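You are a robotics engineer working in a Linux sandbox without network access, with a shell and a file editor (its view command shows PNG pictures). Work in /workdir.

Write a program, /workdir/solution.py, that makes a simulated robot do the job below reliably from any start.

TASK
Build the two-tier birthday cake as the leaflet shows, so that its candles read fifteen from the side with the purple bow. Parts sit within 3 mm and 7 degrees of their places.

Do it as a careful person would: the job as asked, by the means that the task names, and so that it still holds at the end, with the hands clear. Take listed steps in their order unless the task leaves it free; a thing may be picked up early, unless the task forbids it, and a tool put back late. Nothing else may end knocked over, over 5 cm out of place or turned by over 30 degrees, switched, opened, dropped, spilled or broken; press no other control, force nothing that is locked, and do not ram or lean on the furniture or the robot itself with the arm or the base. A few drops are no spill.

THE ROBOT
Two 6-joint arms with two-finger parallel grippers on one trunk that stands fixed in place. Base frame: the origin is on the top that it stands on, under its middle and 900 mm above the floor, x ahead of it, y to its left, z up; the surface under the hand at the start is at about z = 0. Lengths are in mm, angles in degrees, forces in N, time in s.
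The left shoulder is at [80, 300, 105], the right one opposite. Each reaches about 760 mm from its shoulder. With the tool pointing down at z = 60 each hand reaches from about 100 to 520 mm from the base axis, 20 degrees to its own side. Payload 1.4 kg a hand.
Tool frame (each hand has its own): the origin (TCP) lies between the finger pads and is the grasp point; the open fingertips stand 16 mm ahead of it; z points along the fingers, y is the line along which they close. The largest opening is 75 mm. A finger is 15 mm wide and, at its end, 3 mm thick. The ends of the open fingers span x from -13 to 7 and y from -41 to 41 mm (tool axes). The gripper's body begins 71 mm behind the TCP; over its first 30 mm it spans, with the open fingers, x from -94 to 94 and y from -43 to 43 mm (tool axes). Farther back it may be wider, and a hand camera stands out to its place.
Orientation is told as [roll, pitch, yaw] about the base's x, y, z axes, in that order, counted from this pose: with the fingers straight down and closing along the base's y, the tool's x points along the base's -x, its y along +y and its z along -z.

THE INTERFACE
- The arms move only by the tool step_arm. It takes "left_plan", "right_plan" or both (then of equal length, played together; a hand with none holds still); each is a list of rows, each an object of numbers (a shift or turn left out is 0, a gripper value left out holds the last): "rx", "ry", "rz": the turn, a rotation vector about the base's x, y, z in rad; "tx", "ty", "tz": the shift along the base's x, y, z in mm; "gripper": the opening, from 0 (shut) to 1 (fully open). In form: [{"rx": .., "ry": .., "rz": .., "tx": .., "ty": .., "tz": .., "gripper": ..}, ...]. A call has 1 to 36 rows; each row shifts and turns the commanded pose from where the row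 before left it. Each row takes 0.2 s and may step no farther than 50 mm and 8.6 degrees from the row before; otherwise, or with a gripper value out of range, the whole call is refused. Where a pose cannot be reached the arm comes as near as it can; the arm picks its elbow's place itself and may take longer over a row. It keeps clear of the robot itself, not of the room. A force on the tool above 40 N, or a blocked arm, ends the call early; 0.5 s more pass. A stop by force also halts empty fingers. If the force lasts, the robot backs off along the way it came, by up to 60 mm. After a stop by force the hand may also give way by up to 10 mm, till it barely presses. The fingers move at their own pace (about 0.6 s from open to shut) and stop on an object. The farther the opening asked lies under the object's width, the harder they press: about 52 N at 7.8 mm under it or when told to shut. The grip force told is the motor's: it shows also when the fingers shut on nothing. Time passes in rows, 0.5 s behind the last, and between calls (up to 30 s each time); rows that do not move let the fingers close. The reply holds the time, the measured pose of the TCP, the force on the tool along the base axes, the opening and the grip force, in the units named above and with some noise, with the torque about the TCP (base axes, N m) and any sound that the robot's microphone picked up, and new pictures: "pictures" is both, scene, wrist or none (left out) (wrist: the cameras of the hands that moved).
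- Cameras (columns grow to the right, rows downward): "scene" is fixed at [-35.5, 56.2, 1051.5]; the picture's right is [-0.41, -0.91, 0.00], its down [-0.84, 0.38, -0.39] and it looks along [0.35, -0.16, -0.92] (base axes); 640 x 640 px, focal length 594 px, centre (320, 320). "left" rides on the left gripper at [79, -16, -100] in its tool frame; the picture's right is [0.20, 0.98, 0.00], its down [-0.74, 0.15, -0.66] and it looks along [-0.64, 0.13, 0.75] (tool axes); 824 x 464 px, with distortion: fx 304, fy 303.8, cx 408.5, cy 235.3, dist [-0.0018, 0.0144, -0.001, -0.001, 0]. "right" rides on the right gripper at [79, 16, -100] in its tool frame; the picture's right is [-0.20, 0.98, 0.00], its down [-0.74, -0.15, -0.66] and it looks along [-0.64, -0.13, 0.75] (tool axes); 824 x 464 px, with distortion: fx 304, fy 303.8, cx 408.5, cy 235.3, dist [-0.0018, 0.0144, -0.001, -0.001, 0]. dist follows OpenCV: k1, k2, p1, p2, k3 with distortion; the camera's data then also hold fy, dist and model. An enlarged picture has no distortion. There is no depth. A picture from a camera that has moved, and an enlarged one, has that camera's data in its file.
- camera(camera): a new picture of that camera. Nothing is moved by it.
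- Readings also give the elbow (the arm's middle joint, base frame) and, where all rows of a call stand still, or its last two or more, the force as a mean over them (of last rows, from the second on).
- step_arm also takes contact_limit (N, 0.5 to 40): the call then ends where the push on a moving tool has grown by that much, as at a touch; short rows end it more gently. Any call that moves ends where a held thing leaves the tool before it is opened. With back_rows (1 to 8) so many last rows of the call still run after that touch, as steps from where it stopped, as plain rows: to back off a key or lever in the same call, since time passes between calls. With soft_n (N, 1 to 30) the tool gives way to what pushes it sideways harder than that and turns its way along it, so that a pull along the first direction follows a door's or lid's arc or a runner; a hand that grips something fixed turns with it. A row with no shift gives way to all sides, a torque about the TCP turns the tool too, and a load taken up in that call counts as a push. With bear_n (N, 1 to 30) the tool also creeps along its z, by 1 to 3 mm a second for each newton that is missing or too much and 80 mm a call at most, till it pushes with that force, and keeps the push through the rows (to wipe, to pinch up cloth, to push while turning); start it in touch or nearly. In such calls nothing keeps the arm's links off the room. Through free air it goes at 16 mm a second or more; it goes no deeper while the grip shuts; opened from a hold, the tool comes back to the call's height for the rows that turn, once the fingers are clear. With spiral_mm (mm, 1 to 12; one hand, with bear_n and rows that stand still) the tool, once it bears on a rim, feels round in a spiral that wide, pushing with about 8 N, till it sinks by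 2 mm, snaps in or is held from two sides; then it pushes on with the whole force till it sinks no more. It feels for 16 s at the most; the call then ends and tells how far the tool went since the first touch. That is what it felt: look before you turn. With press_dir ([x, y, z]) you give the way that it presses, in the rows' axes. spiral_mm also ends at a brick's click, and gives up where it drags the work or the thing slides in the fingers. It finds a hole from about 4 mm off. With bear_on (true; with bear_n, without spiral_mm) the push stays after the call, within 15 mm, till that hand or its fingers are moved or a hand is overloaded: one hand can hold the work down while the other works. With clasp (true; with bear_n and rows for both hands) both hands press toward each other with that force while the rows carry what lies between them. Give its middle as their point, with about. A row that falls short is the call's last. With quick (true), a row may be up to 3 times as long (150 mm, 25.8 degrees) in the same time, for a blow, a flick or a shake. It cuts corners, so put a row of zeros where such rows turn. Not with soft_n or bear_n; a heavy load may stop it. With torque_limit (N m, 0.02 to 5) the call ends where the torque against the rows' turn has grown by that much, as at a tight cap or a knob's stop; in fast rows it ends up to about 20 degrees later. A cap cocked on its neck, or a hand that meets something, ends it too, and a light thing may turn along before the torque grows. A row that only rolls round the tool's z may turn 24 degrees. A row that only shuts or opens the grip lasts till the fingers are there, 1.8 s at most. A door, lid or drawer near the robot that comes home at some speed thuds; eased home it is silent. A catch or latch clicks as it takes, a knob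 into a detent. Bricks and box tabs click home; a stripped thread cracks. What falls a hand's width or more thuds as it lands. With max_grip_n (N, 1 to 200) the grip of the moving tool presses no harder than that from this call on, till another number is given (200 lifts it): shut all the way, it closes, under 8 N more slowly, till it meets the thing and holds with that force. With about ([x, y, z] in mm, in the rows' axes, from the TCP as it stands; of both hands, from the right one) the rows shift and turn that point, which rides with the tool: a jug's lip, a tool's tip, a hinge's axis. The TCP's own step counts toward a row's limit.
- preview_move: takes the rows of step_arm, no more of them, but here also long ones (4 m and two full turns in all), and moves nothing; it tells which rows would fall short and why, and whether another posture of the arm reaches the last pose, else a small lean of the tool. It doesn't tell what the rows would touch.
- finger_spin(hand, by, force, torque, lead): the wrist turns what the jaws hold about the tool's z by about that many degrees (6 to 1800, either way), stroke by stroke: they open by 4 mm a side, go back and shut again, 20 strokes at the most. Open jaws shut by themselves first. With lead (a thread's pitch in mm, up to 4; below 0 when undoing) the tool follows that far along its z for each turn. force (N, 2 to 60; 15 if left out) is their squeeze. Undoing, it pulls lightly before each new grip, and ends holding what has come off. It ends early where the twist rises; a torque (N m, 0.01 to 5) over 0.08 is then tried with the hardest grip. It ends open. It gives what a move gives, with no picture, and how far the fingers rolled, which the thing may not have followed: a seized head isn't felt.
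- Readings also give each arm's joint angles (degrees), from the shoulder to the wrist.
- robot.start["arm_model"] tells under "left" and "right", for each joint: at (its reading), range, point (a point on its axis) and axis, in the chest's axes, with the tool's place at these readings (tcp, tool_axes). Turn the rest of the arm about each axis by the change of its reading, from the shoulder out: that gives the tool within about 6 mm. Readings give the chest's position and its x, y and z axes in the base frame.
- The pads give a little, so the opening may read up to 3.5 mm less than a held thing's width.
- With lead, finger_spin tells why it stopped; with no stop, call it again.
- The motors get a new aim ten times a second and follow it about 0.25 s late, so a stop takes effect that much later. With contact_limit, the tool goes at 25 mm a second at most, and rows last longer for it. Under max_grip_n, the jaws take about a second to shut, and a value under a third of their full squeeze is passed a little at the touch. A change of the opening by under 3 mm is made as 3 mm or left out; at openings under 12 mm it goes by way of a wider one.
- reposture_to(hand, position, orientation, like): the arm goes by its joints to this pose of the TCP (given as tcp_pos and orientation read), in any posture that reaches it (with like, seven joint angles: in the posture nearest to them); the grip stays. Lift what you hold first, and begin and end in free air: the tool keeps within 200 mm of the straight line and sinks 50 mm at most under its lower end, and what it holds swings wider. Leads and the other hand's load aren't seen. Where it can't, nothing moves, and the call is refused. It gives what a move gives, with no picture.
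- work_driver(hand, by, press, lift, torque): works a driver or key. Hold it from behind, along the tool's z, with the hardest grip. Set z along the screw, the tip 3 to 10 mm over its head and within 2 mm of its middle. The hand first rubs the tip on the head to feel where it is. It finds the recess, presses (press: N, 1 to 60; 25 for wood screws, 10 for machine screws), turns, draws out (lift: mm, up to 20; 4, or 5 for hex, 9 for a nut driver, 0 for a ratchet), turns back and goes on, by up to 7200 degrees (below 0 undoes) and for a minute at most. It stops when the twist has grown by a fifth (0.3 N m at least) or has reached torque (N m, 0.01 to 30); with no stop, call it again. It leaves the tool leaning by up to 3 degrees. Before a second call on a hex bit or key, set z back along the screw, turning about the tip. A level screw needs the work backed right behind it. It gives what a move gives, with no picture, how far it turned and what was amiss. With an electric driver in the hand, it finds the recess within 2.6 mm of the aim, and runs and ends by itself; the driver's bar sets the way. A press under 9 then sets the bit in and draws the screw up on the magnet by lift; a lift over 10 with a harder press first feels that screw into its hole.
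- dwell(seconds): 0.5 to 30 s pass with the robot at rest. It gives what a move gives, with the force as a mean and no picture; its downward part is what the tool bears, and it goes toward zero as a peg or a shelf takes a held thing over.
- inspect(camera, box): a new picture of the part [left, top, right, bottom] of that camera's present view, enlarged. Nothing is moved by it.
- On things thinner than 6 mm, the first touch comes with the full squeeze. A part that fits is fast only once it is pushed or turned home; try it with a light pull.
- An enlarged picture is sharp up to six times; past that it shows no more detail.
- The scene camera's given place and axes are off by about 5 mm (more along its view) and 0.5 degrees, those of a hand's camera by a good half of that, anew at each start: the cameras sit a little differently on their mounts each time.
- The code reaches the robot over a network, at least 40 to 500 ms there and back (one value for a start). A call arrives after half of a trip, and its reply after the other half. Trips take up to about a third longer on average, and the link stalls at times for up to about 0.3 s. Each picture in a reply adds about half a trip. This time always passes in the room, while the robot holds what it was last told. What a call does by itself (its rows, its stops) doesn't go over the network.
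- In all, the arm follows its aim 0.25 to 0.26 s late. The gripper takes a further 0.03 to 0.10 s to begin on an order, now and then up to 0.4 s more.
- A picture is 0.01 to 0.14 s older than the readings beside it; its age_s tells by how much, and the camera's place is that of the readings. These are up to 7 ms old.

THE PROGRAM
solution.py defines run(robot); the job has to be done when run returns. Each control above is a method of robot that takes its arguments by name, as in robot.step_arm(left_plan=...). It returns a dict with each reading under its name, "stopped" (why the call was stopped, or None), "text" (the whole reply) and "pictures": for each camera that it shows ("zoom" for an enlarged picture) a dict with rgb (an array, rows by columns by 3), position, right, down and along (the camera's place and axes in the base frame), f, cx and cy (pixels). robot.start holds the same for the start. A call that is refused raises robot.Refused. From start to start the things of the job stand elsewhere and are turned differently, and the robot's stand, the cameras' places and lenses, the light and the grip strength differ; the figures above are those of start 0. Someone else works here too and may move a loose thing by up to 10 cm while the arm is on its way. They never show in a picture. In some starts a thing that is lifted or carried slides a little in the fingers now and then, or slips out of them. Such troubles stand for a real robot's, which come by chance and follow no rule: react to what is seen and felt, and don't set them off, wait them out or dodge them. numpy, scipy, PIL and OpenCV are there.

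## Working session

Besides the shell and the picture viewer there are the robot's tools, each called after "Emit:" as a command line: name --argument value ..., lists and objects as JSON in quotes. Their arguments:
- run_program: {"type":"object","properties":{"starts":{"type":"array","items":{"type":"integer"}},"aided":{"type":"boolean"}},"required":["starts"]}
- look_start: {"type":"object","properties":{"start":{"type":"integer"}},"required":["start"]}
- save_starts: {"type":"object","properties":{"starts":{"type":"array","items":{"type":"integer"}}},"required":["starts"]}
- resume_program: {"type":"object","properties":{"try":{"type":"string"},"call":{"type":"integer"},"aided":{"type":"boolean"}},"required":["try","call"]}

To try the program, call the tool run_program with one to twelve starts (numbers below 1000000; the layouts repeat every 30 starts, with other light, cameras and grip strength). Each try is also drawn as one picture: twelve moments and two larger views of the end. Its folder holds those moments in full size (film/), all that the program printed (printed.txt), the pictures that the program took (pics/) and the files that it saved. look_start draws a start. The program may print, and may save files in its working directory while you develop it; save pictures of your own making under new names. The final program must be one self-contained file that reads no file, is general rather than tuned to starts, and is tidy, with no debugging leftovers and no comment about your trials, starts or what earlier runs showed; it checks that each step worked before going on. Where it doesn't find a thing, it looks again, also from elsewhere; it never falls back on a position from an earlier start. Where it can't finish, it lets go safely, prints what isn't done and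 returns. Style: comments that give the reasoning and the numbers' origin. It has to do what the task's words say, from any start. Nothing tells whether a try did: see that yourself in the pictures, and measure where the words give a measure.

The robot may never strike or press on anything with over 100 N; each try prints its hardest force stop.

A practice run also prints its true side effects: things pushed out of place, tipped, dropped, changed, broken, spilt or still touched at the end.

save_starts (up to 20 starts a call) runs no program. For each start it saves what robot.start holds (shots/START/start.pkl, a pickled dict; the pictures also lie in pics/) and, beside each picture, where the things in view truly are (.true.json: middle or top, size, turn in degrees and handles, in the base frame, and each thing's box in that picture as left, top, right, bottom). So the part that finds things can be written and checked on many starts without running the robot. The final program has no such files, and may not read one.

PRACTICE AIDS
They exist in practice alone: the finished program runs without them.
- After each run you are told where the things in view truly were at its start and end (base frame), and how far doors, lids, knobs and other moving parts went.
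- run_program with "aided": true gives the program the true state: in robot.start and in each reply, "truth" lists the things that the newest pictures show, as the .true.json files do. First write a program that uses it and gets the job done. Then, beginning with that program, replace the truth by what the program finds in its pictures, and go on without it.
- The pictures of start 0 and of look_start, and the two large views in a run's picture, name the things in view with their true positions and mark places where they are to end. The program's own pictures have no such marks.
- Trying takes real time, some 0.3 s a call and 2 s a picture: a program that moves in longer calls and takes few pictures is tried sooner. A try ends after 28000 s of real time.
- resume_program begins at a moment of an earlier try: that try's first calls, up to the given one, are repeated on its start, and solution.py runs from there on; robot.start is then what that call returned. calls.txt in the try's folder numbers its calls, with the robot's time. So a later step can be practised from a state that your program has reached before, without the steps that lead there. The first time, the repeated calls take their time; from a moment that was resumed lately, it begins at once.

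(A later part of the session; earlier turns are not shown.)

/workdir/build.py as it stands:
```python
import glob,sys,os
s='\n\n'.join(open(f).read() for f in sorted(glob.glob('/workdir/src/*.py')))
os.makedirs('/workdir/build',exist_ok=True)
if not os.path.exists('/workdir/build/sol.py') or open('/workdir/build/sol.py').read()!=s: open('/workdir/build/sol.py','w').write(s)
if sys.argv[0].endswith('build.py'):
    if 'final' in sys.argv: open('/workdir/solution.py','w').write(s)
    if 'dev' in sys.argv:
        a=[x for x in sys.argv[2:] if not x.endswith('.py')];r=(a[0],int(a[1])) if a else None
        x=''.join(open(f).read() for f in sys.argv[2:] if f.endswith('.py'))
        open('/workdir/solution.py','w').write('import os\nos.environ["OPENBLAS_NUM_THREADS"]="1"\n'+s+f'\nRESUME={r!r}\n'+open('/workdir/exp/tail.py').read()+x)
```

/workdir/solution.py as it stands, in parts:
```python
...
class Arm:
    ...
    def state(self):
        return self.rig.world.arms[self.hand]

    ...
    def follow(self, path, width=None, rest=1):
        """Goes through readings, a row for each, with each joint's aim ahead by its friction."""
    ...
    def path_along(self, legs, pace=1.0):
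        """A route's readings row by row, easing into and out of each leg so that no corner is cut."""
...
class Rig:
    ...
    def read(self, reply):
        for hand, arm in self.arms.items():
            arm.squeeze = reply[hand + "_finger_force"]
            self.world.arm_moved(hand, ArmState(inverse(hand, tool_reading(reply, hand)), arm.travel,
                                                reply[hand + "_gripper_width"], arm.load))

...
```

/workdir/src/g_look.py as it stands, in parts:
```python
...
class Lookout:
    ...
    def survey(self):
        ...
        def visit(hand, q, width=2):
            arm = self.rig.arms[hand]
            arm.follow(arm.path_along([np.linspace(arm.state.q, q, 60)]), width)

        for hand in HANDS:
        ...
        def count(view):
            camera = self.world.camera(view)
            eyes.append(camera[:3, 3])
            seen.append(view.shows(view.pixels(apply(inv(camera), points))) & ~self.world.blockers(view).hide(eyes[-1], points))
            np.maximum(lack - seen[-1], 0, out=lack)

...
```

```bash
cd /workdir; python3 - <<'E'
def sub(f,a,b,n=1):
    s=open(f).read();assert s.count(a)>=1,(f,a);open(f,'w').write(s.replace(a,b) if n==0 else s.replace(a,b,n))
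sub('src/g_look.py','''            arm.follow(arm.path_along([np.linspace(arm.state.q, q, 60)]), width)
''','''            # A posture that is not quite reached gives as good a view.
            with contextlib.suppress(Setback):
                arm.follow(arm.path_along([np.linspace(arm.state.q, q, 60)]), width)
''')
E
cat > ed.py <<'E'
def sub(f,a,b,n=1):
    f='/workdir/src/'+f if '/' not in f else f
    s=open(f).read();assert s.count(a)>=1,(f,a[:60]);assert n==0 or s.count(a)==1,('many',f,a[:60]);open(f,'w').write(s.replace(a,b))
E
python3 build.py dev; python3 -c "import ast;ast.parse(open('solution.py').read())"
```

```text
(no output)
```

Emit:
run_program --starts '[84,85,86,87,88,89,90,91,92,93,94,95]' --aided true

```text
start 84: the program ran to its end; ended at 846 s after 382 calls; force stops 0; side effects: none; picture: runs/017_start84/film.png
truly, at the start (base frame, mm): large pink cake middle [250.0, -147.0, 40.0], turned -88.0 degrees; white cake pillar middle [440.0, 245.0, 57.0], turned -3.0 degrees; white cake pillar middle [554.0, 225.0, 57.0], turned -92.0 degrees; white cake pillar middle [418.0, 62.0, 57.0], turned 47.0 degrees; white cake pillar middle [510.0, 83.0, 57.0], turned -146.0 degrees; red rose pick middle [534.0, 98.0, 32.0], turned 134.0 degrees; red rose pick middle [277.0, -38.0, 28.0], turned -86.0 degrees; yellow rose pick middle [157.0, 164.0, 15.0], turned -159.0 degrees; yellow rose pick middle [448.0, 73.0, 32.0], turned -79.0 degrees; small pink cake middle [322.0, -441.0, 73.0], turned -83.0 degrees; purple one candle middle [171.0, -395.0, 44.0], turned -83.0 degrees; gold crown topper middle [337.0, -319.0, 20.0], turned 12.0 degrees; water bottle cap middle [382.0, 312.0, 7.0], turned -90.0 degrees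; leaflet middle [555.0, -214.0, 133.0], turned -92.0 degrees; dark trimmings board middle [418.0, 155.0, 22.0], turned -90.0 degrees; dark tier board middle [280.0, -466.0, 15.0], turned -83.0 degrees
truly, at the end (base frame, mm): large pink cake middle [251.0, -148.0, 40.0], turned -88.0 degrees; white cake pillar middle [284.0, -178.0, 95.0], turned -22.0 degrees; white cake pillar middle [281.0, -114.0, 95.0], turned -139.0 degrees; white cake pillar middle [220.0, -181.0, 95.0], turned 52.0 degrees; white cake pillar middle [217.0, -117.0, 95.0], turned 170.0 degrees; red rose pick middle [247.0, -69.0, 80.0], turned -111.0 degrees; red rose pick middle [276.0, -39.0, 28.0], turned -94.0 degrees; yellow rose pick middle [330.0, -144.0, 80.0], turned 170.0 degrees; yellow rose pick middle [171.0, -151.0, 80.0], turned 33.0 degrees; small pink cake middle [322.0, -441.0, 73.0], turned -83.0 degrees; purple one candle middle [171.0, -395.0, 44.0], turned -83.0 degrees; purple five candle middle [180.0, -469.0, 44.0], turned -83.0 degrees; gold crown topper middle [337.0, -319.0, 20.0], turned 12.0 degrees; dark tier board middle [280.0, -466.0, 15.0], turned -83.0 degrees
[382 t846 c71] Not done: red rose, small cake, crown, candle 1, candle 5. | setbacks 41

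start 85: the program ran to its end; ended at 2383 s after 1100 calls; force stops 0; side effects: none; picture: runs/017_start85/film.png
truly, at the start (base frame, mm): large pink cake middle [283.0, -154.0, 40.0], turned -88.0 degrees; white cake pillar middle [479.0, 294.0, 47.0], turned -73.0 degrees; white cake pillar middle [519.0, 52.0, 57.0], turned -127.0 degrees; white cake pillar middle [313.0, 215.0, 57.0], turned 155.0 degrees; white cake pillar middle [567.0, 146.0, 47.0], turned -133.0 degrees; red rose pick middle [435.0, 164.0, 25.0], turned 42.0 degrees; yellow rose pick middle [407.0, 49.0, 21.0], turned 72.0 degrees; yellow rose pick middle [432.0, 275.0, 25.0], turned -102.0 degrees; small pink cake middle [335.0, -412.0, 73.0], turned -92.0 degrees; purple one candle middle [192.0, -343.0, 44.0], turned -92.0 degrees; gold crown topper middle [187.0, -605.0, 14.0], turned 155.0 degrees; water bottle cap middle [382.0, 312.0, 7.0], turned -90.0 degrees; leaflet middle [548.0, -220.0, 133.0], turned -90.0 degrees; dark trimmings board middle [418.0, 155.0, 22.0], turned -90.0 degrees; dark tier board middle [290.0, -430.0, 15.0], turned -92.0 degrees; water bottle middle [678.0, 204.0, 106.0], turned -98.0 degrees
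truly, at the end (base frame, mm): large pink cake middle [285.0, -155.0, 40.0], turned -88.0 degrees; white cake pillar middle [250.0, -77.0, 92.0], turned 8.0 degrees; white cake pillar middle [254.0, -187.0, 95.0], turned -150.0 degrees; white cake pillar middle [318.0, -186.0, 95.0], turned 101.0 degrees; white cake pillar middle [316.0, -122.0, 95.0], turned 170.0 degrees; red rose pick middle [282.0, -76.0, 80.0], turned 26.0 degrees; red rose pick middle [287.0, -233.0, 80.0], turned -52.0 degrees; yellow rose pick middle [363.0, -152.0, 80.0], turned -86.0 degrees; yellow rose pick middle [206.0, -157.0, 80.0], turned -137.0 degrees; small pink cake middle [341.0, -407.0, 73.0], turned -91.0 degrees; purple one candle middle [192.0, -343.0, 44.0], turned -92.0 degrees; purple five candle middle [190.0, -418.0, 44.0], turned -92.0 degrees; gold crown topper middle [187.0, -605.0, 14.0], turned 155.0 degrees; dark tier board middle [290.0, -430.0, 15.0], turned -92.0 degrees; water bottle cap middle [382.0, 312.0, 7.0], turned -90.0 degrees
[1100 t2383 c145] Not done: small cake, crown, candle 1, candle 5. | setbacks 20

start 86: the program ran to its end; ended at 804 s after 479 calls; force stops 0; side effects: none; picture: runs/017_start86/film.png
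truly, at the start (base frame, mm): large pink cake middle [213.0, 5.0, 40.0], turned -88.0 degrees; white cake pillar middle [416.0, 383.0, 57.0], turned -2.0 degrees; white cake pillar middle [568.0, 242.0, 47.0], turned 75.0 degrees; white cake pillar middle [520.0, 198.0, 57.0], turned -162.0 degrees; white cake pillar middle [552.0, 411.0, 57.0], turned -138.0 degrees; red rose pick middle [658.0, 396.0, 11.0], turned -92.0 degrees; red rose pick middle [299.0, 342.0, 34.0], turned 10.0 degrees; yellow rose pick middle [410.0, 365.0, 32.0], turned -27.0 degrees; yellow rose pick middle [316.0, 368.0, 21.0], turned 26.0 degrees; small pink cake middle [326.0, -308.0, 73.0], turned -86.0 degrees; purple one candle middle [176.0, -255.0, 44.0], turned -86.0 degrees; purple five candle middle [182.0, -330.0, 44.0], turned -86.0 degrees; gold crown topper middle [272.0, -199.0, 20.0], turned -169.0 degrees; dark trimmings board middle [418.0, 305.0, 22.0], turned -90.0 degrees; dark tier board middle [282.0, -331.0, 15.0], turned -86.0 degrees; water bottle cap middle [382.0, 462.0, 7.0], turned -90.0 degrees
truly, at the end (base frame, mm): large pink cake middle [214.0, 5.0, 40.0], turned -89.0 degrees; white cake pillar middle [182.0, -28.0, 95.0], turned -50.0 degrees; white cake pillar middle [180.0, 36.0, 95.0], turned 145.0 degrees; red rose pick middle [658.0, 396.0, 11.0], turned -92.0 degrees; red rose pick middle [210.0, -179.0, 22.0], turned -33.0 degrees; yellow rose pick middle [135.0, 3.0, 80.0], turned 133.0 degrees; yellow rose pick middle [316.0, 368.0, 21.0], turned 27.0 degrees; small pink cake middle [326.0, -308.0, 73.0], turned -86.0 degrees; purple one candle middle [176.0, -255.0, 44.0], turned -86.0 degrees; purple five candle middle [182.0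, -330.0, 44.0], turned -86.0 degrees; gold crown topper middle [272.0, -199.0, 20.0], turned -169.0 degrees; dark tier board middle [282.0, -331.0, 15.0], turned -86.0 degrees; leaflet middle [553.0, -77.0, 133.0], turned -91.0 degrees; purple mug middle [624.0, -406.0, 46.0], turned -18.0 degrees
[479 t803 c68] Not done: yellow rose, red rose, red rose, small cake, crown, candle 1, candle 5. | setbacks 17

start 87: the program ran to its end; ended at 2750 s after 1362 calls; force stops 0; side effects: none; picture: runs/017_start87/film.png
truly, at the start (base frame, mm): large pink cake middle [259.0, -166.0, 40.0], turned -94.0 degrees; white cake pillar middle [285.0, 158.0, 57.0], turned -171.0 degrees; white cake pillar middle [539.0, 16.0, 47.0], turned 172.0 degrees; white cake pillar middle [312.0, 246.0, 57.0], turned 88.0 degrees; white cake pillar middle [392.0, 119.0, 57.0], turned 151.0 degrees; red rose pick middle [403.0, 205.0, 21.0], turned 75.0 degrees; red rose pick middle [262.0, 26.0, 25.0], turned 74.0 degrees; yellow rose pick middle [522.0, 121.0, 32.0], turned 40.0 degrees; yellow rose pick middle [582.0, 394.0, 11.0], turned 171.0 degrees; small pink cake middle [335.0, -424.0, 73.0], turned -92.0 degrees; purple five candle middle [190.0, -431.0, 44.0], turned -92.0 degrees; gold crown topper middle [128.0, -514.0, 19.0], turned 84.0 degrees; water bottle cap middle [382.0, 312.0, 7.0], turned -90.0 degrees; leaflet middle [549.0, -226.0, 133.0], turned -91.0 degrees; dark trimmings board middle [418.0, 155.0, 22.0], turned -90.0 degrees; dark tier board middle [290.0, -443.0, 15.0], turned -92.0 degrees
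truly, at the end (base frame, mm): large pink cake middle [258.0, -166.0, 40.0], turned -94.0 degrees; white cake pillar middle [224.0, -196.0, 95.0], turned -158.0 degrees; white cake pillar middle [229.0, -132.0, 95.0], turned -113.0 degrees; white cake pillar middle [293.0, -136.0, 95.0], turned 100.0 degrees; white cake pillar middle [288.0, -200.0, 95.0], turned -124.0 degrees; red rose pick middle [263.0, -88.0, 80.0], turned 78.0 degrees; red rose pick middle [253.0, -244.0, 80.0], turned -83.0 degrees; yellow rose pick middle [336.0, -171.0, 80.0], turned -166.0 degrees; yellow rose pick middle [180.0, -161.0, 80.0], turned -98.0 degrees; small pink cake middle [444.0, -303.0, 43.0], turned 97.0 degrees; gold crown topper middle [128.0, -514.0, 20.0], turned 85.0 degrees; dark tier board middle [290.0, -443.0, 15.0], turned -92.0 degrees; water bottle cap middle [382.0, 312.0, 7.0], turned -90.0 degrees
[1362 t2750 c101] Not done: small cake, crown, candle 1, candle 5. | setbacks 5

start 88: the program ran to its end; ended at 2432 s after 1232 calls; force stops 0; side effects: cake top tier broken; picture: runs/017_start88/film.png
truly, at the start (base frame, mm): large pink cake middle [276.0, -125.0, 40.0], turned -88.0 degrees; white cake pillar middle [313.0, 87.0, 57.0], turned 64.0 degrees; white cake pillar middle [512.0, 172.0, 57.0], turned 56.0 degrees; white cake pillar middle [299.0, 182.0, 57.0], turned 124.0 degrees; white cake pillar middle [612.0, 140.0, 12.0], turned 91.0 degrees; red rose pick middle [398.0, 214.0, 32.0], turned 96.0 degrees; red rose pick middle [409.0, 126.0, 32.0], turned 25.0 degrees; yellow rose pick middle [531.0, 338.0, 11.0], turned -179.0 degrees; yellow rose pick middle [639.0, 88.0, 15.0], turned 139.0 degrees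; small pink cake middle [339.0, -407.0, 73.0], turned -90.0 degrees; purple one candle middle [194.0, -342.0, 44.0], turned -90.0 degrees; purple five candle middle [194.0, -417.0, 44.0], turned -90.0 degrees; gold crown topper middle [209.0, -540.0, 45.0], turned 22.0 degrees; water bottle cap middle [382.0, 312.0, 7.0], turned -90.0 degrees; leaflet middle [555.0, -256.0, 133.0], turned -90.0 degrees; dark trimmings board middle [418.0, 155.0, 22.0], turned -90.0 degrees
truly, at the end (base frame, mm): large pink cake middle [277.0, -124.0, 40.0], turned -87.0 degrees; white cake pillar middle [246.0, -157.0, 95.0], turned 105.0 degrees; white cake pillar middle [310.0, -155.0, 95.0], turned 92.0 degrees; white cake pillar middle [244.0, -94.0, 95.0], turned 179.0 degrees; white cake pillar middle [307.0, -91.0, 95.0], turned -73.0 degrees; red rose pick middle [273.0, -45.0, 80.0], turned 76.0 degrees; red rose pick middle [280.0, -203.0, 80.0], turned 113.0 degrees; yellow rose pick middle [355.0, -120.0, 80.0], turned 137.0 degrees; yellow rose pick middle [198.0, -127.0, 80.0], turned -179.0 degrees; small pink cake middle [233.0, -343.0, 51.0], turned 93.0 degrees; purple one candle middle [141.0, -382.0, 11.0], turned -3.0 degrees; purple five candle middle [194.0, -418.0, 44.0], turned -90.0 degrees; gold crown topper middle [210.0, -541.0, 45.0], turned 22.0 degrees; dark tier board middle [294.0, -428.0, 15.0], turned -90.0 degrees; leaflet middle [555.0, -256.0, 133.0], turned -90.0 degrees; purple mug middle [588.0, -621.0, 46.0], turned -26.0 degrees
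[1232 t2432 c101] Not done: small cake, crown, candle 1, candle 5. | setbacks 13

start 89: the program ran to its end; ended at 2725 s after 1319 calls; force stops 0; side effects: cake top tier broken; picture: runs/017_start89/film.png
truly, at the start (base frame, mm): large pink cake middle [231.0, -54.0, 40.0], turned 81.0 degrees; white cake pillar middle [538.0, 326.0, 57.0], turned 75.0 degrees; white cake pillar middle [430.0, 174.0, 57.0], turned -131.0 degrees; white cake pillar middle [270.0, 125.0, 47.0], turned 25.0 degrees; white cake pillar middle [326.0, 294.0, 57.0], turned -33.0 degrees; red rose pick middle [431.0, 252.0, 32.0], turned 160.0 degrees; red rose pick middle [345.0, -7.0, 15.0], turned 153.0 degrees; yellow rose pick middle [682.0, 149.0, 11.0], turned 29.0 degrees; yellow rose pick middle [271.0, 198.0, 17.0], turned -104.0 degrees; small pink cake middle [335.0, -342.0, 73.0], turned -90.0 degrees; purple one candle middle [190.0, -278.0, 44.0], turned -90.0 degrees; purple five candle middle [190.0, -353.0, 44.0], turned -90.0 degrees; gold crown topper middle [310.0, -470.0, 45.0], turned -12.0 degrees; dark trimmings board middle [418.0, 255.0, 22.0], turned -90.0 degrees; water bottle cap middle [382.0, 412.0, 7.0], turned -90.0 degrees; dark tier board middle [290.0, -363.0, 15.0], turned -90.0 degrees
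truly, at the end (base frame, mm): large pink cake middle [231.0, -54.0, 40.0], turned 80.0 degrees; white cake pillar middle [194.0, -80.0, 95.0], turned 2.0 degrees; white cake pillar middle [205.0, -16.0, 95.0], turned -97.0 degrees; white cake pillar middle [257.0, -91.0, 95.0], turned 117.0 degrees; white cake pillar middle [268.0, -27.0, 95.0], turned 21.0 degrees; red rose pick middle [218.0, -131.0, 80.0], turned -127.0 degrees; red rose pick middle [245.0, 25.0, 80.0], turned -124.0 degrees; yellow rose pick middle [310.0, -67.0, 80.0], turned 37.0 degrees; yellow rose pick middle [153.0, -40.0, 80.0], turned -142.0 degrees; small pink cake middle [328.0, -344.0, 73.0], turned -82.0 degrees; purple one candle middle [190.0, -278.0, 44.0], turned -90.0 degrees; purple five candle middle [190.0, -353.0, 44.0], turned -90.0 degrees; dark tier board middle [290.0, -363.0, 15.0], turned -90.0 degrees; water bottle cap middle [382.0, 412.0, 7.0], turned -90.0 degrees; dark trimmings board middle [418.0, 255.0, 22.0], turned -90.0 degrees
[1319 t2725 c99] Not done: small cake, crown, candle 1, candle 5. | setbacks 10

start 90: the program ran to its end; ended at 1956 s after 926 calls; force stops 0; side effects: cake top tier broken; picture: runs/017_start90/film.png
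truly, at the start (base frame, mm): large pink cake middle [272.0, -93.0, 40.0], turned -89.0 degrees; white cake pillar middle [551.0, 284.0, 57.0], turned -131.0 degrees; white cake pillar middle [569.0, 174.0, 47.0], turned -32.0 degrees; white cake pillar middle [561.0, 84.0, 18.0], turned -80.0 degrees; white cake pillar middle [329.0, 113.0, 57.0], turned -135.0 degrees; red rose pick middle [416.0, 313.0, 21.0], turned -92.0 degrees; red rose pick middle [426.0, 209.0, 21.0], turned 84.0 degrees; yellow rose pick middle [492.0, 58.0, 11.0], turned 77.0 degrees; yellow rose pick middle [438.0, -5.0, 11.0], turned 163.0 degrees; small pink cake middle [335.0, -387.0, 73.0], turned -91.0 degrees; purple five candle middle [190.0, -396.0, 44.0], turned -91.0 degrees; gold crown topper middle [114.0, -428.0, 14.0], turned -47.0 degrees; water bottle cap middle [382.0, 362.0, 7.0], turned -90.0 degrees; dark trimmings board middle [418.0, 205.0, 22.0], turned -90.0 degrees; leaflet middle [548.0, -170.0, 133.0], turned -90.0 degrees; dark tier board middle [290.0, -407.0, 15.0], turned -91.0 degrees
truly, at the end (base frame, mm): large pink cake middle [272.0, -93.0, 40.0], turned -89.0 degrees; white cake pillar middle [241.0, -126.0, 95.0], turned 166.0 degrees; white cake pillar middle [303.0, -61.0, 95.0], turned -96.0 degrees; white cake pillar middle [240.0, -61.0, 95.0], turned -47.0 degrees; white cake pillar middle [304.0, -125.0, 95.0], turned -149.0 degrees; red rose pick middle [273.0, -172.0, 80.0], turned -165.0 degrees; red rose pick middle [271.0, -15.0, 80.0], turned -28.0 degrees; yellow rose pick middle [351.0, -92.0, 80.0], turned 147.0 degrees; yellow rose pick middle [194.0, -95.0, 80.0], turned 29.0 degrees; small pink cake middle [95.0, -51.0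, 36.0], turned -86.0 degrees; purple one candle middle [191.0, -321.0, 44.0], turned -91.0 degrees; gold crown topper middle [114.0, -428.0, 14.0], turned -47.0 degrees; water bottle cap middle [382.0, 362.0, 7.0], turned -90.0 degrees; dark trimmings board middle [418.0, 205.0, 22.0], turned -90.0 degrees; dark tier board middle [290.0, -407.0, 15.0], turned -91.0 degrees
[926 t1956 c116] Not done: small cake, crown, candle 1, candle 5. | setbacks 29

start 91: the program ran to its end; ended at 636 s after 301 calls; force stops 0; side effects: none; picture: runs/017_start91/film.png
truly, at the start (base frame, mm): large pink cake middle [291.0, 61.0, 40.0], turned -93.0 degrees; white cake pillar middle [602.0, 355.0, 12.0], turned -116.0 degrees; white cake pillar middle [552.0, 425.0, 20.0], turned 95.0 degrees; white cake pillar middle [285.0, 214.0, 47.0], turned -101.0 degrees; white cake pillar middle [427.0, 289.0, 57.0], turned 25.0 degrees; red rose pick middle [667.0, 291.0, 11.0], turned -38.0 degrees; red rose pick middle [520.0, 175.0, 14.0], turned 21.0 degrees; yellow rose pick middle [438.0, 268.0, 32.0], turned 166.0 degrees; yellow rose pick middle [364.0, 479.0, 36.0], turned 100.0 degrees; small pink cake middle [316.0, -252.0, 73.0], turned -86.0 degrees; purple one candle middle [167.0, -199.0, 44.0], turned -86.0 degrees; purple five candle middle [172.0, -273.0, 44.0], turned -86.0 degrees; gold crown topper middle [239.0, -127.0, 19.0], turned -6.0 degrees; dark trimmings board middle [418.0, 355.0, 22.0], turned -90.0 degrees; dark tier board middle [273.0, -276.0, 15.0], turned -86.0 degrees; purple mug middle [612.0, -367.0, 46.0], turned -25.0 degrees
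truly, at the end (base frame, mm): large pink cake middle [291.0, 61.0, 40.0], turned -93.0 degrees; white cake pillar middle [258.0, 31.0, 95.0], turned -177.0 degrees; white cake pillar middle [260.0, 96.0, 95.0], turned 135.0 degrees; white cake pillar middle [321.0, 27.0, 95.0], turned -115.0 degrees; white cake pillar middle [325.0, 91.0, 95.0], turned 1.0 degrees; yellow rose pick middle [212.0, 65.0, 80.0], turned 1.0 degrees; yellow rose pick middle [331.0, 500.0, 15.0], turned -9.0 degrees; small pink cake middle [316.0, -252.0, 73.0], turned -86.0 degrees; purple one candle middle [167.0, -199.0, 44.0], turned -86.0 degrees; purple five candle middle [172.0, -273.0, 44.0], turned -86.0 degrees; gold crown topper middle [239.0, -127.0, 19.0], turned -6.0 degrees; dark tier board middle [273.0, -276.0, 15.0], turned -86.0 degrees; water bottle cap middle [386.0, 512.0, 7.0], turned -90.0 degrees; dark trimmings board middle [418.0, 355.0, 22.0], turned -90.0 degrees
[301 t636 c103] Not done: yellow rose, red rose, red rose, small cake, crown, candle 1, candle 5. | setbacks 14

start 92: the program ran to its end; ended at 596 s after 303 calls; force stops 0; side effects: none; picture: runs/017_start92/film.png
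truly, at the start (base frame, mm): large pink cake middle [291.0, 67.0, 40.0], turned -93.0 degrees; white cake pillar middle [281.0, 465.0, 57.0], turned 78.0 degrees; white cake pillar middle [430.0, 311.0, 57.0], turned 127.0 degrees; white cake pillar middle [487.0, 495.0, 47.0], turned 133.0 degrees; white cake pillar middle [542.0, 298.0, 57.0], turned 41.0 degrees; red rose pick middle [157.0, 327.0, 22.0], turned -138.0 degrees; red rose pick middle [407.0, 377.0, 21.0], turned -144.0 degrees; yellow rose pick middle [182.0, 232.0, 22.0], turned -95.0 degrees; yellow rose pick middle [514.0, 370.0, 34.0], turned -43.0 degrees; small pink cake middle [317.0, -202.0, 73.0], turned -84.0 degrees; purple one candle middle [166.0, -153.0, 44.0], turned -84.0 degrees; gold crown topper middle [127.0, -101.0, 35.0], turned 34.0 degrees; dark tier board middle [274.0, -226.0, 15.0], turned -84.0 degrees; water bottle cap middle [382.0, 512.0, 7.0], turned -90.0 degrees; purple mug middle [616.0, -341.0, 46.0], turned -20.0 degrees; dark trimmings board middle [418.0, 355.0, 22.0], turned -90.0 degrees
truly, at the end (base frame, mm): large pink cake middle [292.0, 67.0, 40.0], turned -93.0 degrees; white cake pillar middle [257.0, 37.0, 95.0], turned 101.0 degrees; white cake pillar middle [261.0, 100.0, 95.0], turned -163.0 degrees; white cake pillar middle [325.0, 97.0, 95.0], turned 76.0 degrees; white cake pillar middle [321.0, 33.0, 95.0], turned 90.0 degrees; red rose pick middle [157.0, 327.0, 22.0], turned -138.0 degrees; red rose pick middle [407.0, 377.0, 21.0], turned -144.0 degrees; yellow rose pick middle [212.0, 71.0, 80.0], turned 74.0 degrees; yellow rose pick middle [371.0, 63.0, 80.0], turned 5.0 degrees; small pink cake middle [317.0, -202.0, 73.0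], turned -84.0 degrees; purple five candle middle [173.0, -227.0, 44.0], turned -84.0 degrees; water bottle cap middle [382.0, 512.0, 7.0], turned -90.0 degrees; dark trimmings board middle [418.0, 355.0, 22.0], turned -90.0 degrees; dark tier board middle [274.0, -226.0, 15.0], turned -84.0 degrees
[303 t596 c55] Not done: red rose, red rose, small cake, crown, candle 1, candle 5. | setbacks 9

start 93: the program ran to its end; ended at 868 s after 512 calls; force stops 0; side effects: cake rose is still touched; picture: runs/017_start93/film.png
truly, at the start (base frame, mm): large pink cake middle [203.0, -19.0, 40.0], turned 0.0 degrees; white cake pillar middle [203.0, 194.0, 12.0], turned 92.0 degrees; white cake pillar middle [510.0, 334.0, 57.0], turned -137.0 degrees; white cake pillar middle [521.0, 230.0, 57.0], turned 122.0 degrees; white cake pillar middle [319.0, 224.0, 57.0], turned -110.0 degrees; red rose pick middle [427.0, 241.0, 32.0], turned 178.0 degrees; yellow rose pick middle [558.0, 143.0, 17.0], turned -28.0 degrees; yellow rose pick middle [406.0, 334.0, 21.0], turned 126.0 degrees; small pink cake middle [333.0, -321.0, 73.0], turned -89.0 degrees; purple one candle middle [186.0, -259.0, 44.0], turned -89.0 degrees; purple five candle middle [188.0, -334.0, 44.0], turned -89.0 degrees; gold crown topper middle [153.0, -467.0, 45.0], turned 124.0 degrees; dark trimmings board middle [418.0, 255.0, 22.0], turned -90.0 degrees; water bottle cap middle [382.0, 412.0, 7.0], turned -90.0 degrees; dark tier board middle [288.0, -342.0, 15.0], turned -89.0 degrees; leaflet middle [554.0, -113.0, 133.0], turned -91.0 degrees
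truly, at the end (base frame, mm): large pink cake middle [202.0, -21.0, 40.0], turned 0.0 degrees; white cake pillar middle [170.0, -53.0, 95.0], turned -133.0 degrees; white cake pillar middle [170.0, 11.0, 95.0], turned -171.0 degrees; white cake pillar middle [234.0, -53.0, 95.0], turned 77.0 degrees; white cake pillar middle [234.0, 11.0, 95.0], turned -136.0 degrees; red rose pick middle [124.0, -21.0, 80.0], turned 174.0 degrees; red rose pick middle [295.0, -10.0, 129.0], turned 102.0 degrees; yellow rose pick middle [202.0, 57.0, 80.0], turned -22.0 degrees; yellow rose pick middle [203.0, -100.0, 80.0], turned 70.0 degrees; small pink cake middle [333.0, -321.0, 73.0], turned -89.0 degrees; purple one candle middle [186.0, -259.0, 44.0], turned -89.0 degrees; purple five candle middle [188.0, -334.0, 44.0], turned -89.0 degrees; gold crown topper middle [153.0, -467.0, 45.0], turned 124.0 degrees; leaflet middle [554.0, -113.0, 133.0], turned -91.0 degrees; dark trimmings board middle [418.0, 255.0, 22.0], turned -90.0 degrees; dark tier board middle [288.0, -342.0, 15.0], turned -89.0 degrees
[512 t868 c109] Not done: red rose, small cake, crown, candle 1, candle 5. | setbacks 17

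start 94: the program ran to its end; ended at 2726 s after 1384 calls; force stops 1, the hardest at 46 N; side effects: cake top tier broken; picture: runs/017_start94/film.png
truly, at the start (base frame, mm): large pink cake middle [275.0, -122.0, 40.0], turned -94.0 degrees; white cake pillar middle [549.0, 18.0, 47.0], turned -17.0 degrees; white cake pillar middle [567.0, 273.0, 47.0], turned -157.0 degrees; white cake pillar middle [301.0, 135.0, 57.0], turned -146.0 degrees; white cake pillar middle [519.0, 143.0, 57.0], turned 17.0 degrees; red rose pick middle [390.0, 45.0, 34.0], turned -98.0 degrees; red rose pick middle [418.0, 231.0, 21.0], turned 125.0 degrees; yellow rose pick middle [235.0, 77.0, 15.0], turned -30.0 degrees; yellow rose pick middle [564.0, 130.0, 17.0], turned 87.0 degrees; small pink cake middle [311.0, -436.0, 73.0], turned -92.0 degrees; purple one candle middle [169.0, -366.0, 44.0], turned -92.0 degrees; purple five candle middle [166.0, -441.0, 44.0], turned -92.0 degrees; gold crown topper middle [233.0, -549.0, 45.0], turned -25.0 degrees; water bottle cap middle [382.0, 312.0, 7.0], turned -90.0 degrees; leaflet middle [530.0, -239.0, 133.0], turned -89.0 degrees; dark trimmings board middle [418.0, 155.0, 22.0], turned -90.0 degrees
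truly, at the end (base frame, mm): large pink cake middle [276.0, -122.0, 40.0], turned -93.0 degrees; white cake pillar middle [246.0, -88.0, 95.0], turned 64.0 degrees; white cake pillar middle [242.0, -152.0, 95.0], turned 152.0 degrees; white cake pillar middle [306.0, -155.0, 95.0], turned -94.0 degrees; white cake pillar middle [309.0, -92.0, 95.0], turned -10.0 degrees; red rose pick middle [271.0, -200.0, 80.0], turned 7.0 degrees; red rose pick middle [280.0, -43.0, 80.0], turned 126.0 degrees; yellow rose pick middle [197.0, -119.0, 80.0], turned 111.0 degrees; yellow rose pick middle [354.0, -126.0, 80.0], turned -153.0 degrees; small pink cake middle [315.0, -438.0, 73.0], turned -94.0 degrees; purple one candle middle [169.0, -366.0, 44.0], turned -92.0 degrees; purple five candle middle [166.0, -441.0, 44.0], turned -92.0 degrees; gold crown topper middle [233.0, -549.0, 45.0], turned -25.0 degrees; dark tier board middle [266.0, -454.0, 15.0], turned -92.0 degrees; leaflet middle [530.0, -239.0, 133.0], turned -89.0 degrees
[1384 t2726 c123] Not done: small cake, crown, candle 1, candle 5. | setbacks 20

start 95: the program ran to its end; ended at 2777 s after 1352 calls; force stops 0; side effects: cake top tier broken; picture: runs/017_start95/film.png
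truly, at the start (base frame, mm): large pink cake middle [293.0, -148.0, 40.0], turned -171.0 degrees; white cake pillar middle [536.0, 62.0, 57.0], turned 28.0 degrees; white cake pillar middle [521.0, 260.0, 57.0], turned 57.0 degrees; white cake pillar middle [558.0, 155.0, 20.0], turned -75.0 degrees; white cake pillar middle [409.0, 189.0, 33.0], turned -93.0 degrees; red rose pick middle [315.0, 292.0, 17.0], turned -162.0 degrees; red rose pick middle [431.0, -8.0, 22.0], turned 18.0 degrees; yellow rose pick middle [262.0, 41.0, 22.0], turned 24.0 degrees; yellow rose pick middle [199.0, 197.0, 15.0], turned -11.0 degrees; small pink cake middle [325.0, -463.0, 73.0], turned -95.0 degrees; purple five candle middle [180.0, -460.0, 44.0], turned -95.0 degrees; gold crown topper middle [303.0, -581.0, 45.0], turned 60.0 degrees; water bottle cap middle [382.0, 312.0, 7.0], turned -90.0 degrees; leaflet middle [547.0, -210.0, 133.0], turned -89.0 degrees; dark trimmings board middle [418.0, 155.0, 22.0], turned -90.0 degrees; dark tier board middle [279.0, -479.0, 15.0], turned -95.0 degrees
truly, at the end (base frame, mm): large pink cake middle [294.0, -149.0, 40.0], turned -172.0 degrees; white cake pillar middle [330.0, -176.0, 95.0], turned 22.0 degrees; white cake pillar middle [267.0, -185.0, 95.0], turned 32.0 degrees; white cake pillar middle [258.0, -122.0, 95.0], turned 137.0 degrees; white cake pillar middle [321.0, -113.0, 95.0], turned -35.0 degrees; red rose pick middle [372.0, -138.0, 80.0], turned 157.0 degrees; red rose pick middle [216.0, -160.0, 80.0], turned 172.0 degrees; yellow rose pick middle [305.0, -227.0, 80.0], turned 73.0 degrees; yellow rose pick middle [283.0, -71.0, 80.0], turned -3.0 degrees; small pink cake middle [321.0, -462.0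, 61.0], turned -97.0 degrees; purple one candle middle [186.0, -386.0, 44.0], turned -95.0 degrees; purple five candle middle [180.0, -460.0, 44.0], turned -95.0 degrees; gold crown topper middle [303.0, -581.0, 45.0], turned 60.0 degrees; dark tier board middle [279.0, -479.0, 15.0], turned -95.0 degrees; water bottle cap middle [382.0, 312.0, 7.0], turned -90.0 degrees
[1352 t2777 c124] Not done: small cake, crown, candle 1, candle 5. | setbacks 5
```

```bash
cd /workdir; for s in 84 85 86 87 88 89 90 91 92 93 94 95; do echo "== $s"; grep "SETBACK" runs/017_start$s/log.txt | sed 's/ t[0-9]* c[0-9]*\] SETBACK//; s/^\[//' | awk '{n=$1; $1=""; if($0==p){c++} else {if(p!="") printf "%s%s%s; ", f,p,(c>1?" x"c:""); p=$0;c=1;f=n}} END{print f,p,(c>1?" x"c:"")}' | sed 's/ the / /g' | cut -c1-900; done
```

```text
== 84
193 pillar is not as it was; 347 no clear route for left arm x3; 378 red rose is not as it was; 380  no clear route for left arm  x36
== 85
80 no clear route for right arm; 117 pillar is not as it was x4; 743 yellow rose could not be made out in hand; 743 no clear route for left arm x5; 1077 small cake does not find its way in; 1081  no clear route for right arm  x8
== 86
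61 no clear route for left arm; 154 pillar cannot be made out above its place; 236 no clear route for left arm x2; 256 yellow rose cannot be made out above its place; 290 no clear route for right arm; 366 red rose does not find its way in x2; 477 red rose is not seen in its place; 477  no clear route for left arm  x8
== 87
243 left arm stopped: out of reach; 493 small cake does not find its way in; 505 small cake could not be got to its place with that grip; 685 small cake is not seen in its place; 704  no clear route for right arm 
== 88
97 pillar is not as it was; 604 small cake does not find its way in; 615 small cake could not be got to its place with that grip; 835 small cake does not find its way in; 846 small cake could not be got to its place with that grip; 1063 small cake does not find its way in; 1074 small cake could not be got to its place with that grip; 1209 small cake cannot be made out above its place x3; 1226 right arm stopped: stopped in row 9 (right hand): held thing left tool; commanded pose is now measured one; 1228  small cake has slipped out  x2
== 89
87 right arm stopped: out of reach; 469 small cake does not find its way in; 481 small cake could not be got to its place with that grip; 609 right arm stopped: stopped in row 1 (right hand): held thing left tool; commanded pose is now measured one; 702 small cake does not find its way in; 714 small cake could not be got to its place with that grip; 829  small cake is not as it was  x4
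== 90
178 no clear route for right arm; 217 yellow rose is not as it was; 221 no clear route for left arm x4; 524 right arm stopped: stopped in row 3 (right hand): held thing left tool; commanded pose is now measured one; 926  no clear route for left arm  x22
== 91
240 fingers missed yellow rose; 244  no clear route for left arm  x13
== 92
301  no clear route for right arm  x9
== 93
214 left arm stopped: out of reach; 219 no clear route for left arm; 222 left arm stopped: out of reach; 298 no clear route for right arm x2; 500 red rose does not find its way in; 504  no clear route for right arm  x11
== 94
160 pillar is not as it was; 216 yellow rose is not as it was; 220 no clear route for left arm x4; 453 left arm stopped: stopped in row 25 (left hand): force on tool passed its limit at 46 N (the readings are from after stop); commanded pose is now measured one; 457 no clear route for left arm x2; 462 no clear route for right arm x2; 650 small cake does not find its way in; 661 small cake could not be got to its place with that grip; 793 no clear route for right arm; 891 small cake does not find its way in; 902 small cake could not be got to its place with that grip; 1129 small cake does not find its way in; 1141 small cake could not be got to its place with that grip; 1266 right arm stopped: stopped in row 1 (right hand): held thing left tool; commanded pose is now measured one; 1271  small cake is not as it was 
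== 95
66 pillar is not as it was x2; 335 red rose does not find its way in; 558 right arm stopped: stopped in row 1 (right hand): held thing left tool; commanded pose is now measured one; 563  small cake is not as it was 
```

```bash
cd /workdir; awk -F'[][ ]' '$2>=395 && $2<=506' runs/017_start87/log.txt | cut -c1-170 | head -120
```

```text
[395 t684 c44]   see r small cake right 0.80 n147/211 s1.4 [-2.  -0.4 -0.9 -0.1 -0.2  0.1] err [ 0.7 -0.5 -0.9] tilt 1/1
[395 t684 c44] gauge True (0s)
[395 t684 c44] plan_held small cake right cost 0.8 w12 z87 lean 31 at None (0s)
[402 t701 c45]   see l small cake right 0.77 n189/220 s0.9 [ 0.3  0.1 -1.7  2.1 -1.   2.2] err [ 0.5 -0.  -1.7] tilt 3/1
[402 t701 c45]   see r small cake right 0.73 n145/209 s4.8 [-0.3 -0.3  1.2 -1.7  0.5 -1.5] err [ 2.   0.3 -0.7] tilt 2/1
[402 t701 c45] gauge True (0s)
[405 t704 c45]   see l small cake right 0.77 n191/223 s1.9 [ 0.5  0.3 -0.5  1.1 -0.3  1.2] err [ 1.1  0.5 -0.9] tilt 2/0
[405 t704 c45]   see r small cake right 0.69 n144/208 s3.7 [-0.1  0.   0.4 -1.1  0.2 -1.2] err [ 1.2  0.5 -0.6] tilt 1/0
[405 t704 c45] gauge True (0s)
[414 t714 c45] poke (array([-4.1, -0.4, -0.8]), [-0.7, -0.9, -1.4]) (0s)
[418 t717 c46]   see l small cake right 0.78 n195/227 s1.4 [ 0.9  0.7 -0.4  2.2 -1.1  1. ] err [ 1.2  0.2 -0.8] tilt 3/1
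[418 t717 c46]   see r small cake right 0.73 n145/209 s4.5 [-0.2 -0.1  0.7 -1.7  0.5 -1.4] err [ 1.5  0.4 -0.2] tilt 2/1
[418 t717 c46] gauge True (0s)
[427 t727 c46] poke (array([-3.8, -1.8, -0.9]), [-1.2, -0.5, -1.1]) (0s)
[431 t730 c46]   see l small cake right 0.70 n198/221 s1.3 [-0.4 -1.4  0.4  1.3 -0.1 -0.7] err [ 1.6  1.5 -0.1] tilt 2/0
[431 t730 c46]   see r small cake right 0.73 n144/207 s3.5 [ 0.8  1.2  0.1 -1.1  0.3 -0.8] err [ 1.   0.7 -0.2] tilt 1/0
[431 t730 c46] gauge True (0s)
[440 t740 c46] poke (array([-1.9,  1.1, -2. ]), [-0.4, -1.9, -0.2]) (0s)
[444 t744 c46]   see l small cake right 0.76 n193/222 s1.3 [-0.7 -1.   0.7  0.9 -0.4 -1.5] err [2.4 1.3 0.8] tilt 1/1
[444 t744 c46]   see r small cake right 0.74 n145/209 s2.9 [ 1.1  1.2 -0.3 -0.5  0.1 -0.5] err [1.6 0.3 0.4] tilt 1/1
[444 t744 c46] gauge True (0s)
[453 t753 c47] poke (array([-3.4, -0.8, -2.1]), [-1.2, -1.4, -0.3]) (0s)
[457 t757 c47]   see l small cake right 0.81 n185/215 s1.6 [-0.9 -1.2  1.3 -0.5  0.6 -0.6] err [2.  1.7 0.5] tilt 0/1
[457 t757 c47]   see r small cake right 0.78 n145/208 s2.7 [ 1.1  1.3 -0.6 -0.  -0.1 -0.4] err [1.1 0.7 0.7] tilt 0/1
[457 t757 c47] gauge True (0s)
[466 t766 c47] poke (array([-0.8,  0.4, -1.4]), [-1.0, -2.2, 0.6]) (0s)
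[470 t770 c47]   see l small cake right 0.83 n183/215 s1.6 [-1.  -0.8  1.3 -0.7  0.5 -0.4] err [1.4 1.7 1. ] tilt 1/1
[470 t770 c47]   see r small cake right 0.73 n146/210 s2.6 [ 1.2  1.1 -0.6  0.3 -0.1 -0. ] err [0.6 0.9 0.2] tilt 0/1
[470 t770 c47] gauge True (0s)
[479 t779 c47] poke (array([-1.2,  0.6, -1.9]), [-1.1, -0.4, -0.1]) (0s)
[483 t783 c47]   see l small cake right 0.84 n183/217 s1.0 [-0.2 -0.2  1.   0.6 -0.8 -0.4] err [1.9 1.5 0.6] tilt 1/1
[483 t783 c48]   see r small cake right 0.70 n145/207 s2.2 [ 0.9  0.9 -0.5  0.4 -0.2  0. ] err [1.2 0.7 1. ] tilt 1/1
[483 t783 c48] gauge True (0s)
[492 t792 c48] poke (array([ 0.9,  1.7, -1.7]), [-2.8, -1.4, 1.4]) (0s)
[493 t794 c48] SETBACK the small cake does not find its way in
[494 t795 c48] the small cake does not find its way in
[495 t796 c48] checkpoint 495
[495 t796 c48] plan_held small cake right cost inf w12 z84 lean 33 at None (0s)
[498 t803 c48]   see r small cake right 0.82 n145/207 s1.0 [ 0.7  0.6  1.  -0.5  0.5  0.2] err [-0.  -1.4  1.3] tilt 5/4
[498 t803 c48] gauge True (0s)
[501 t808 c48] let go [ -88.6  250.6 -111.3] [1.5, -1.9, 1.8]
[505 t812 c48]   see r small cake  0.70 n185/228 s2.0 [ 4.8 -2.3  0.7 -0.6 -0.3 -0. ] err [ 0.2 -0.9  0.8] tilt 0/0
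[505 t812 c48] SETBACK the small cake could not be got to its place with that grip
[505 t812 c48] the small cake could not be got to its place with that grip
```

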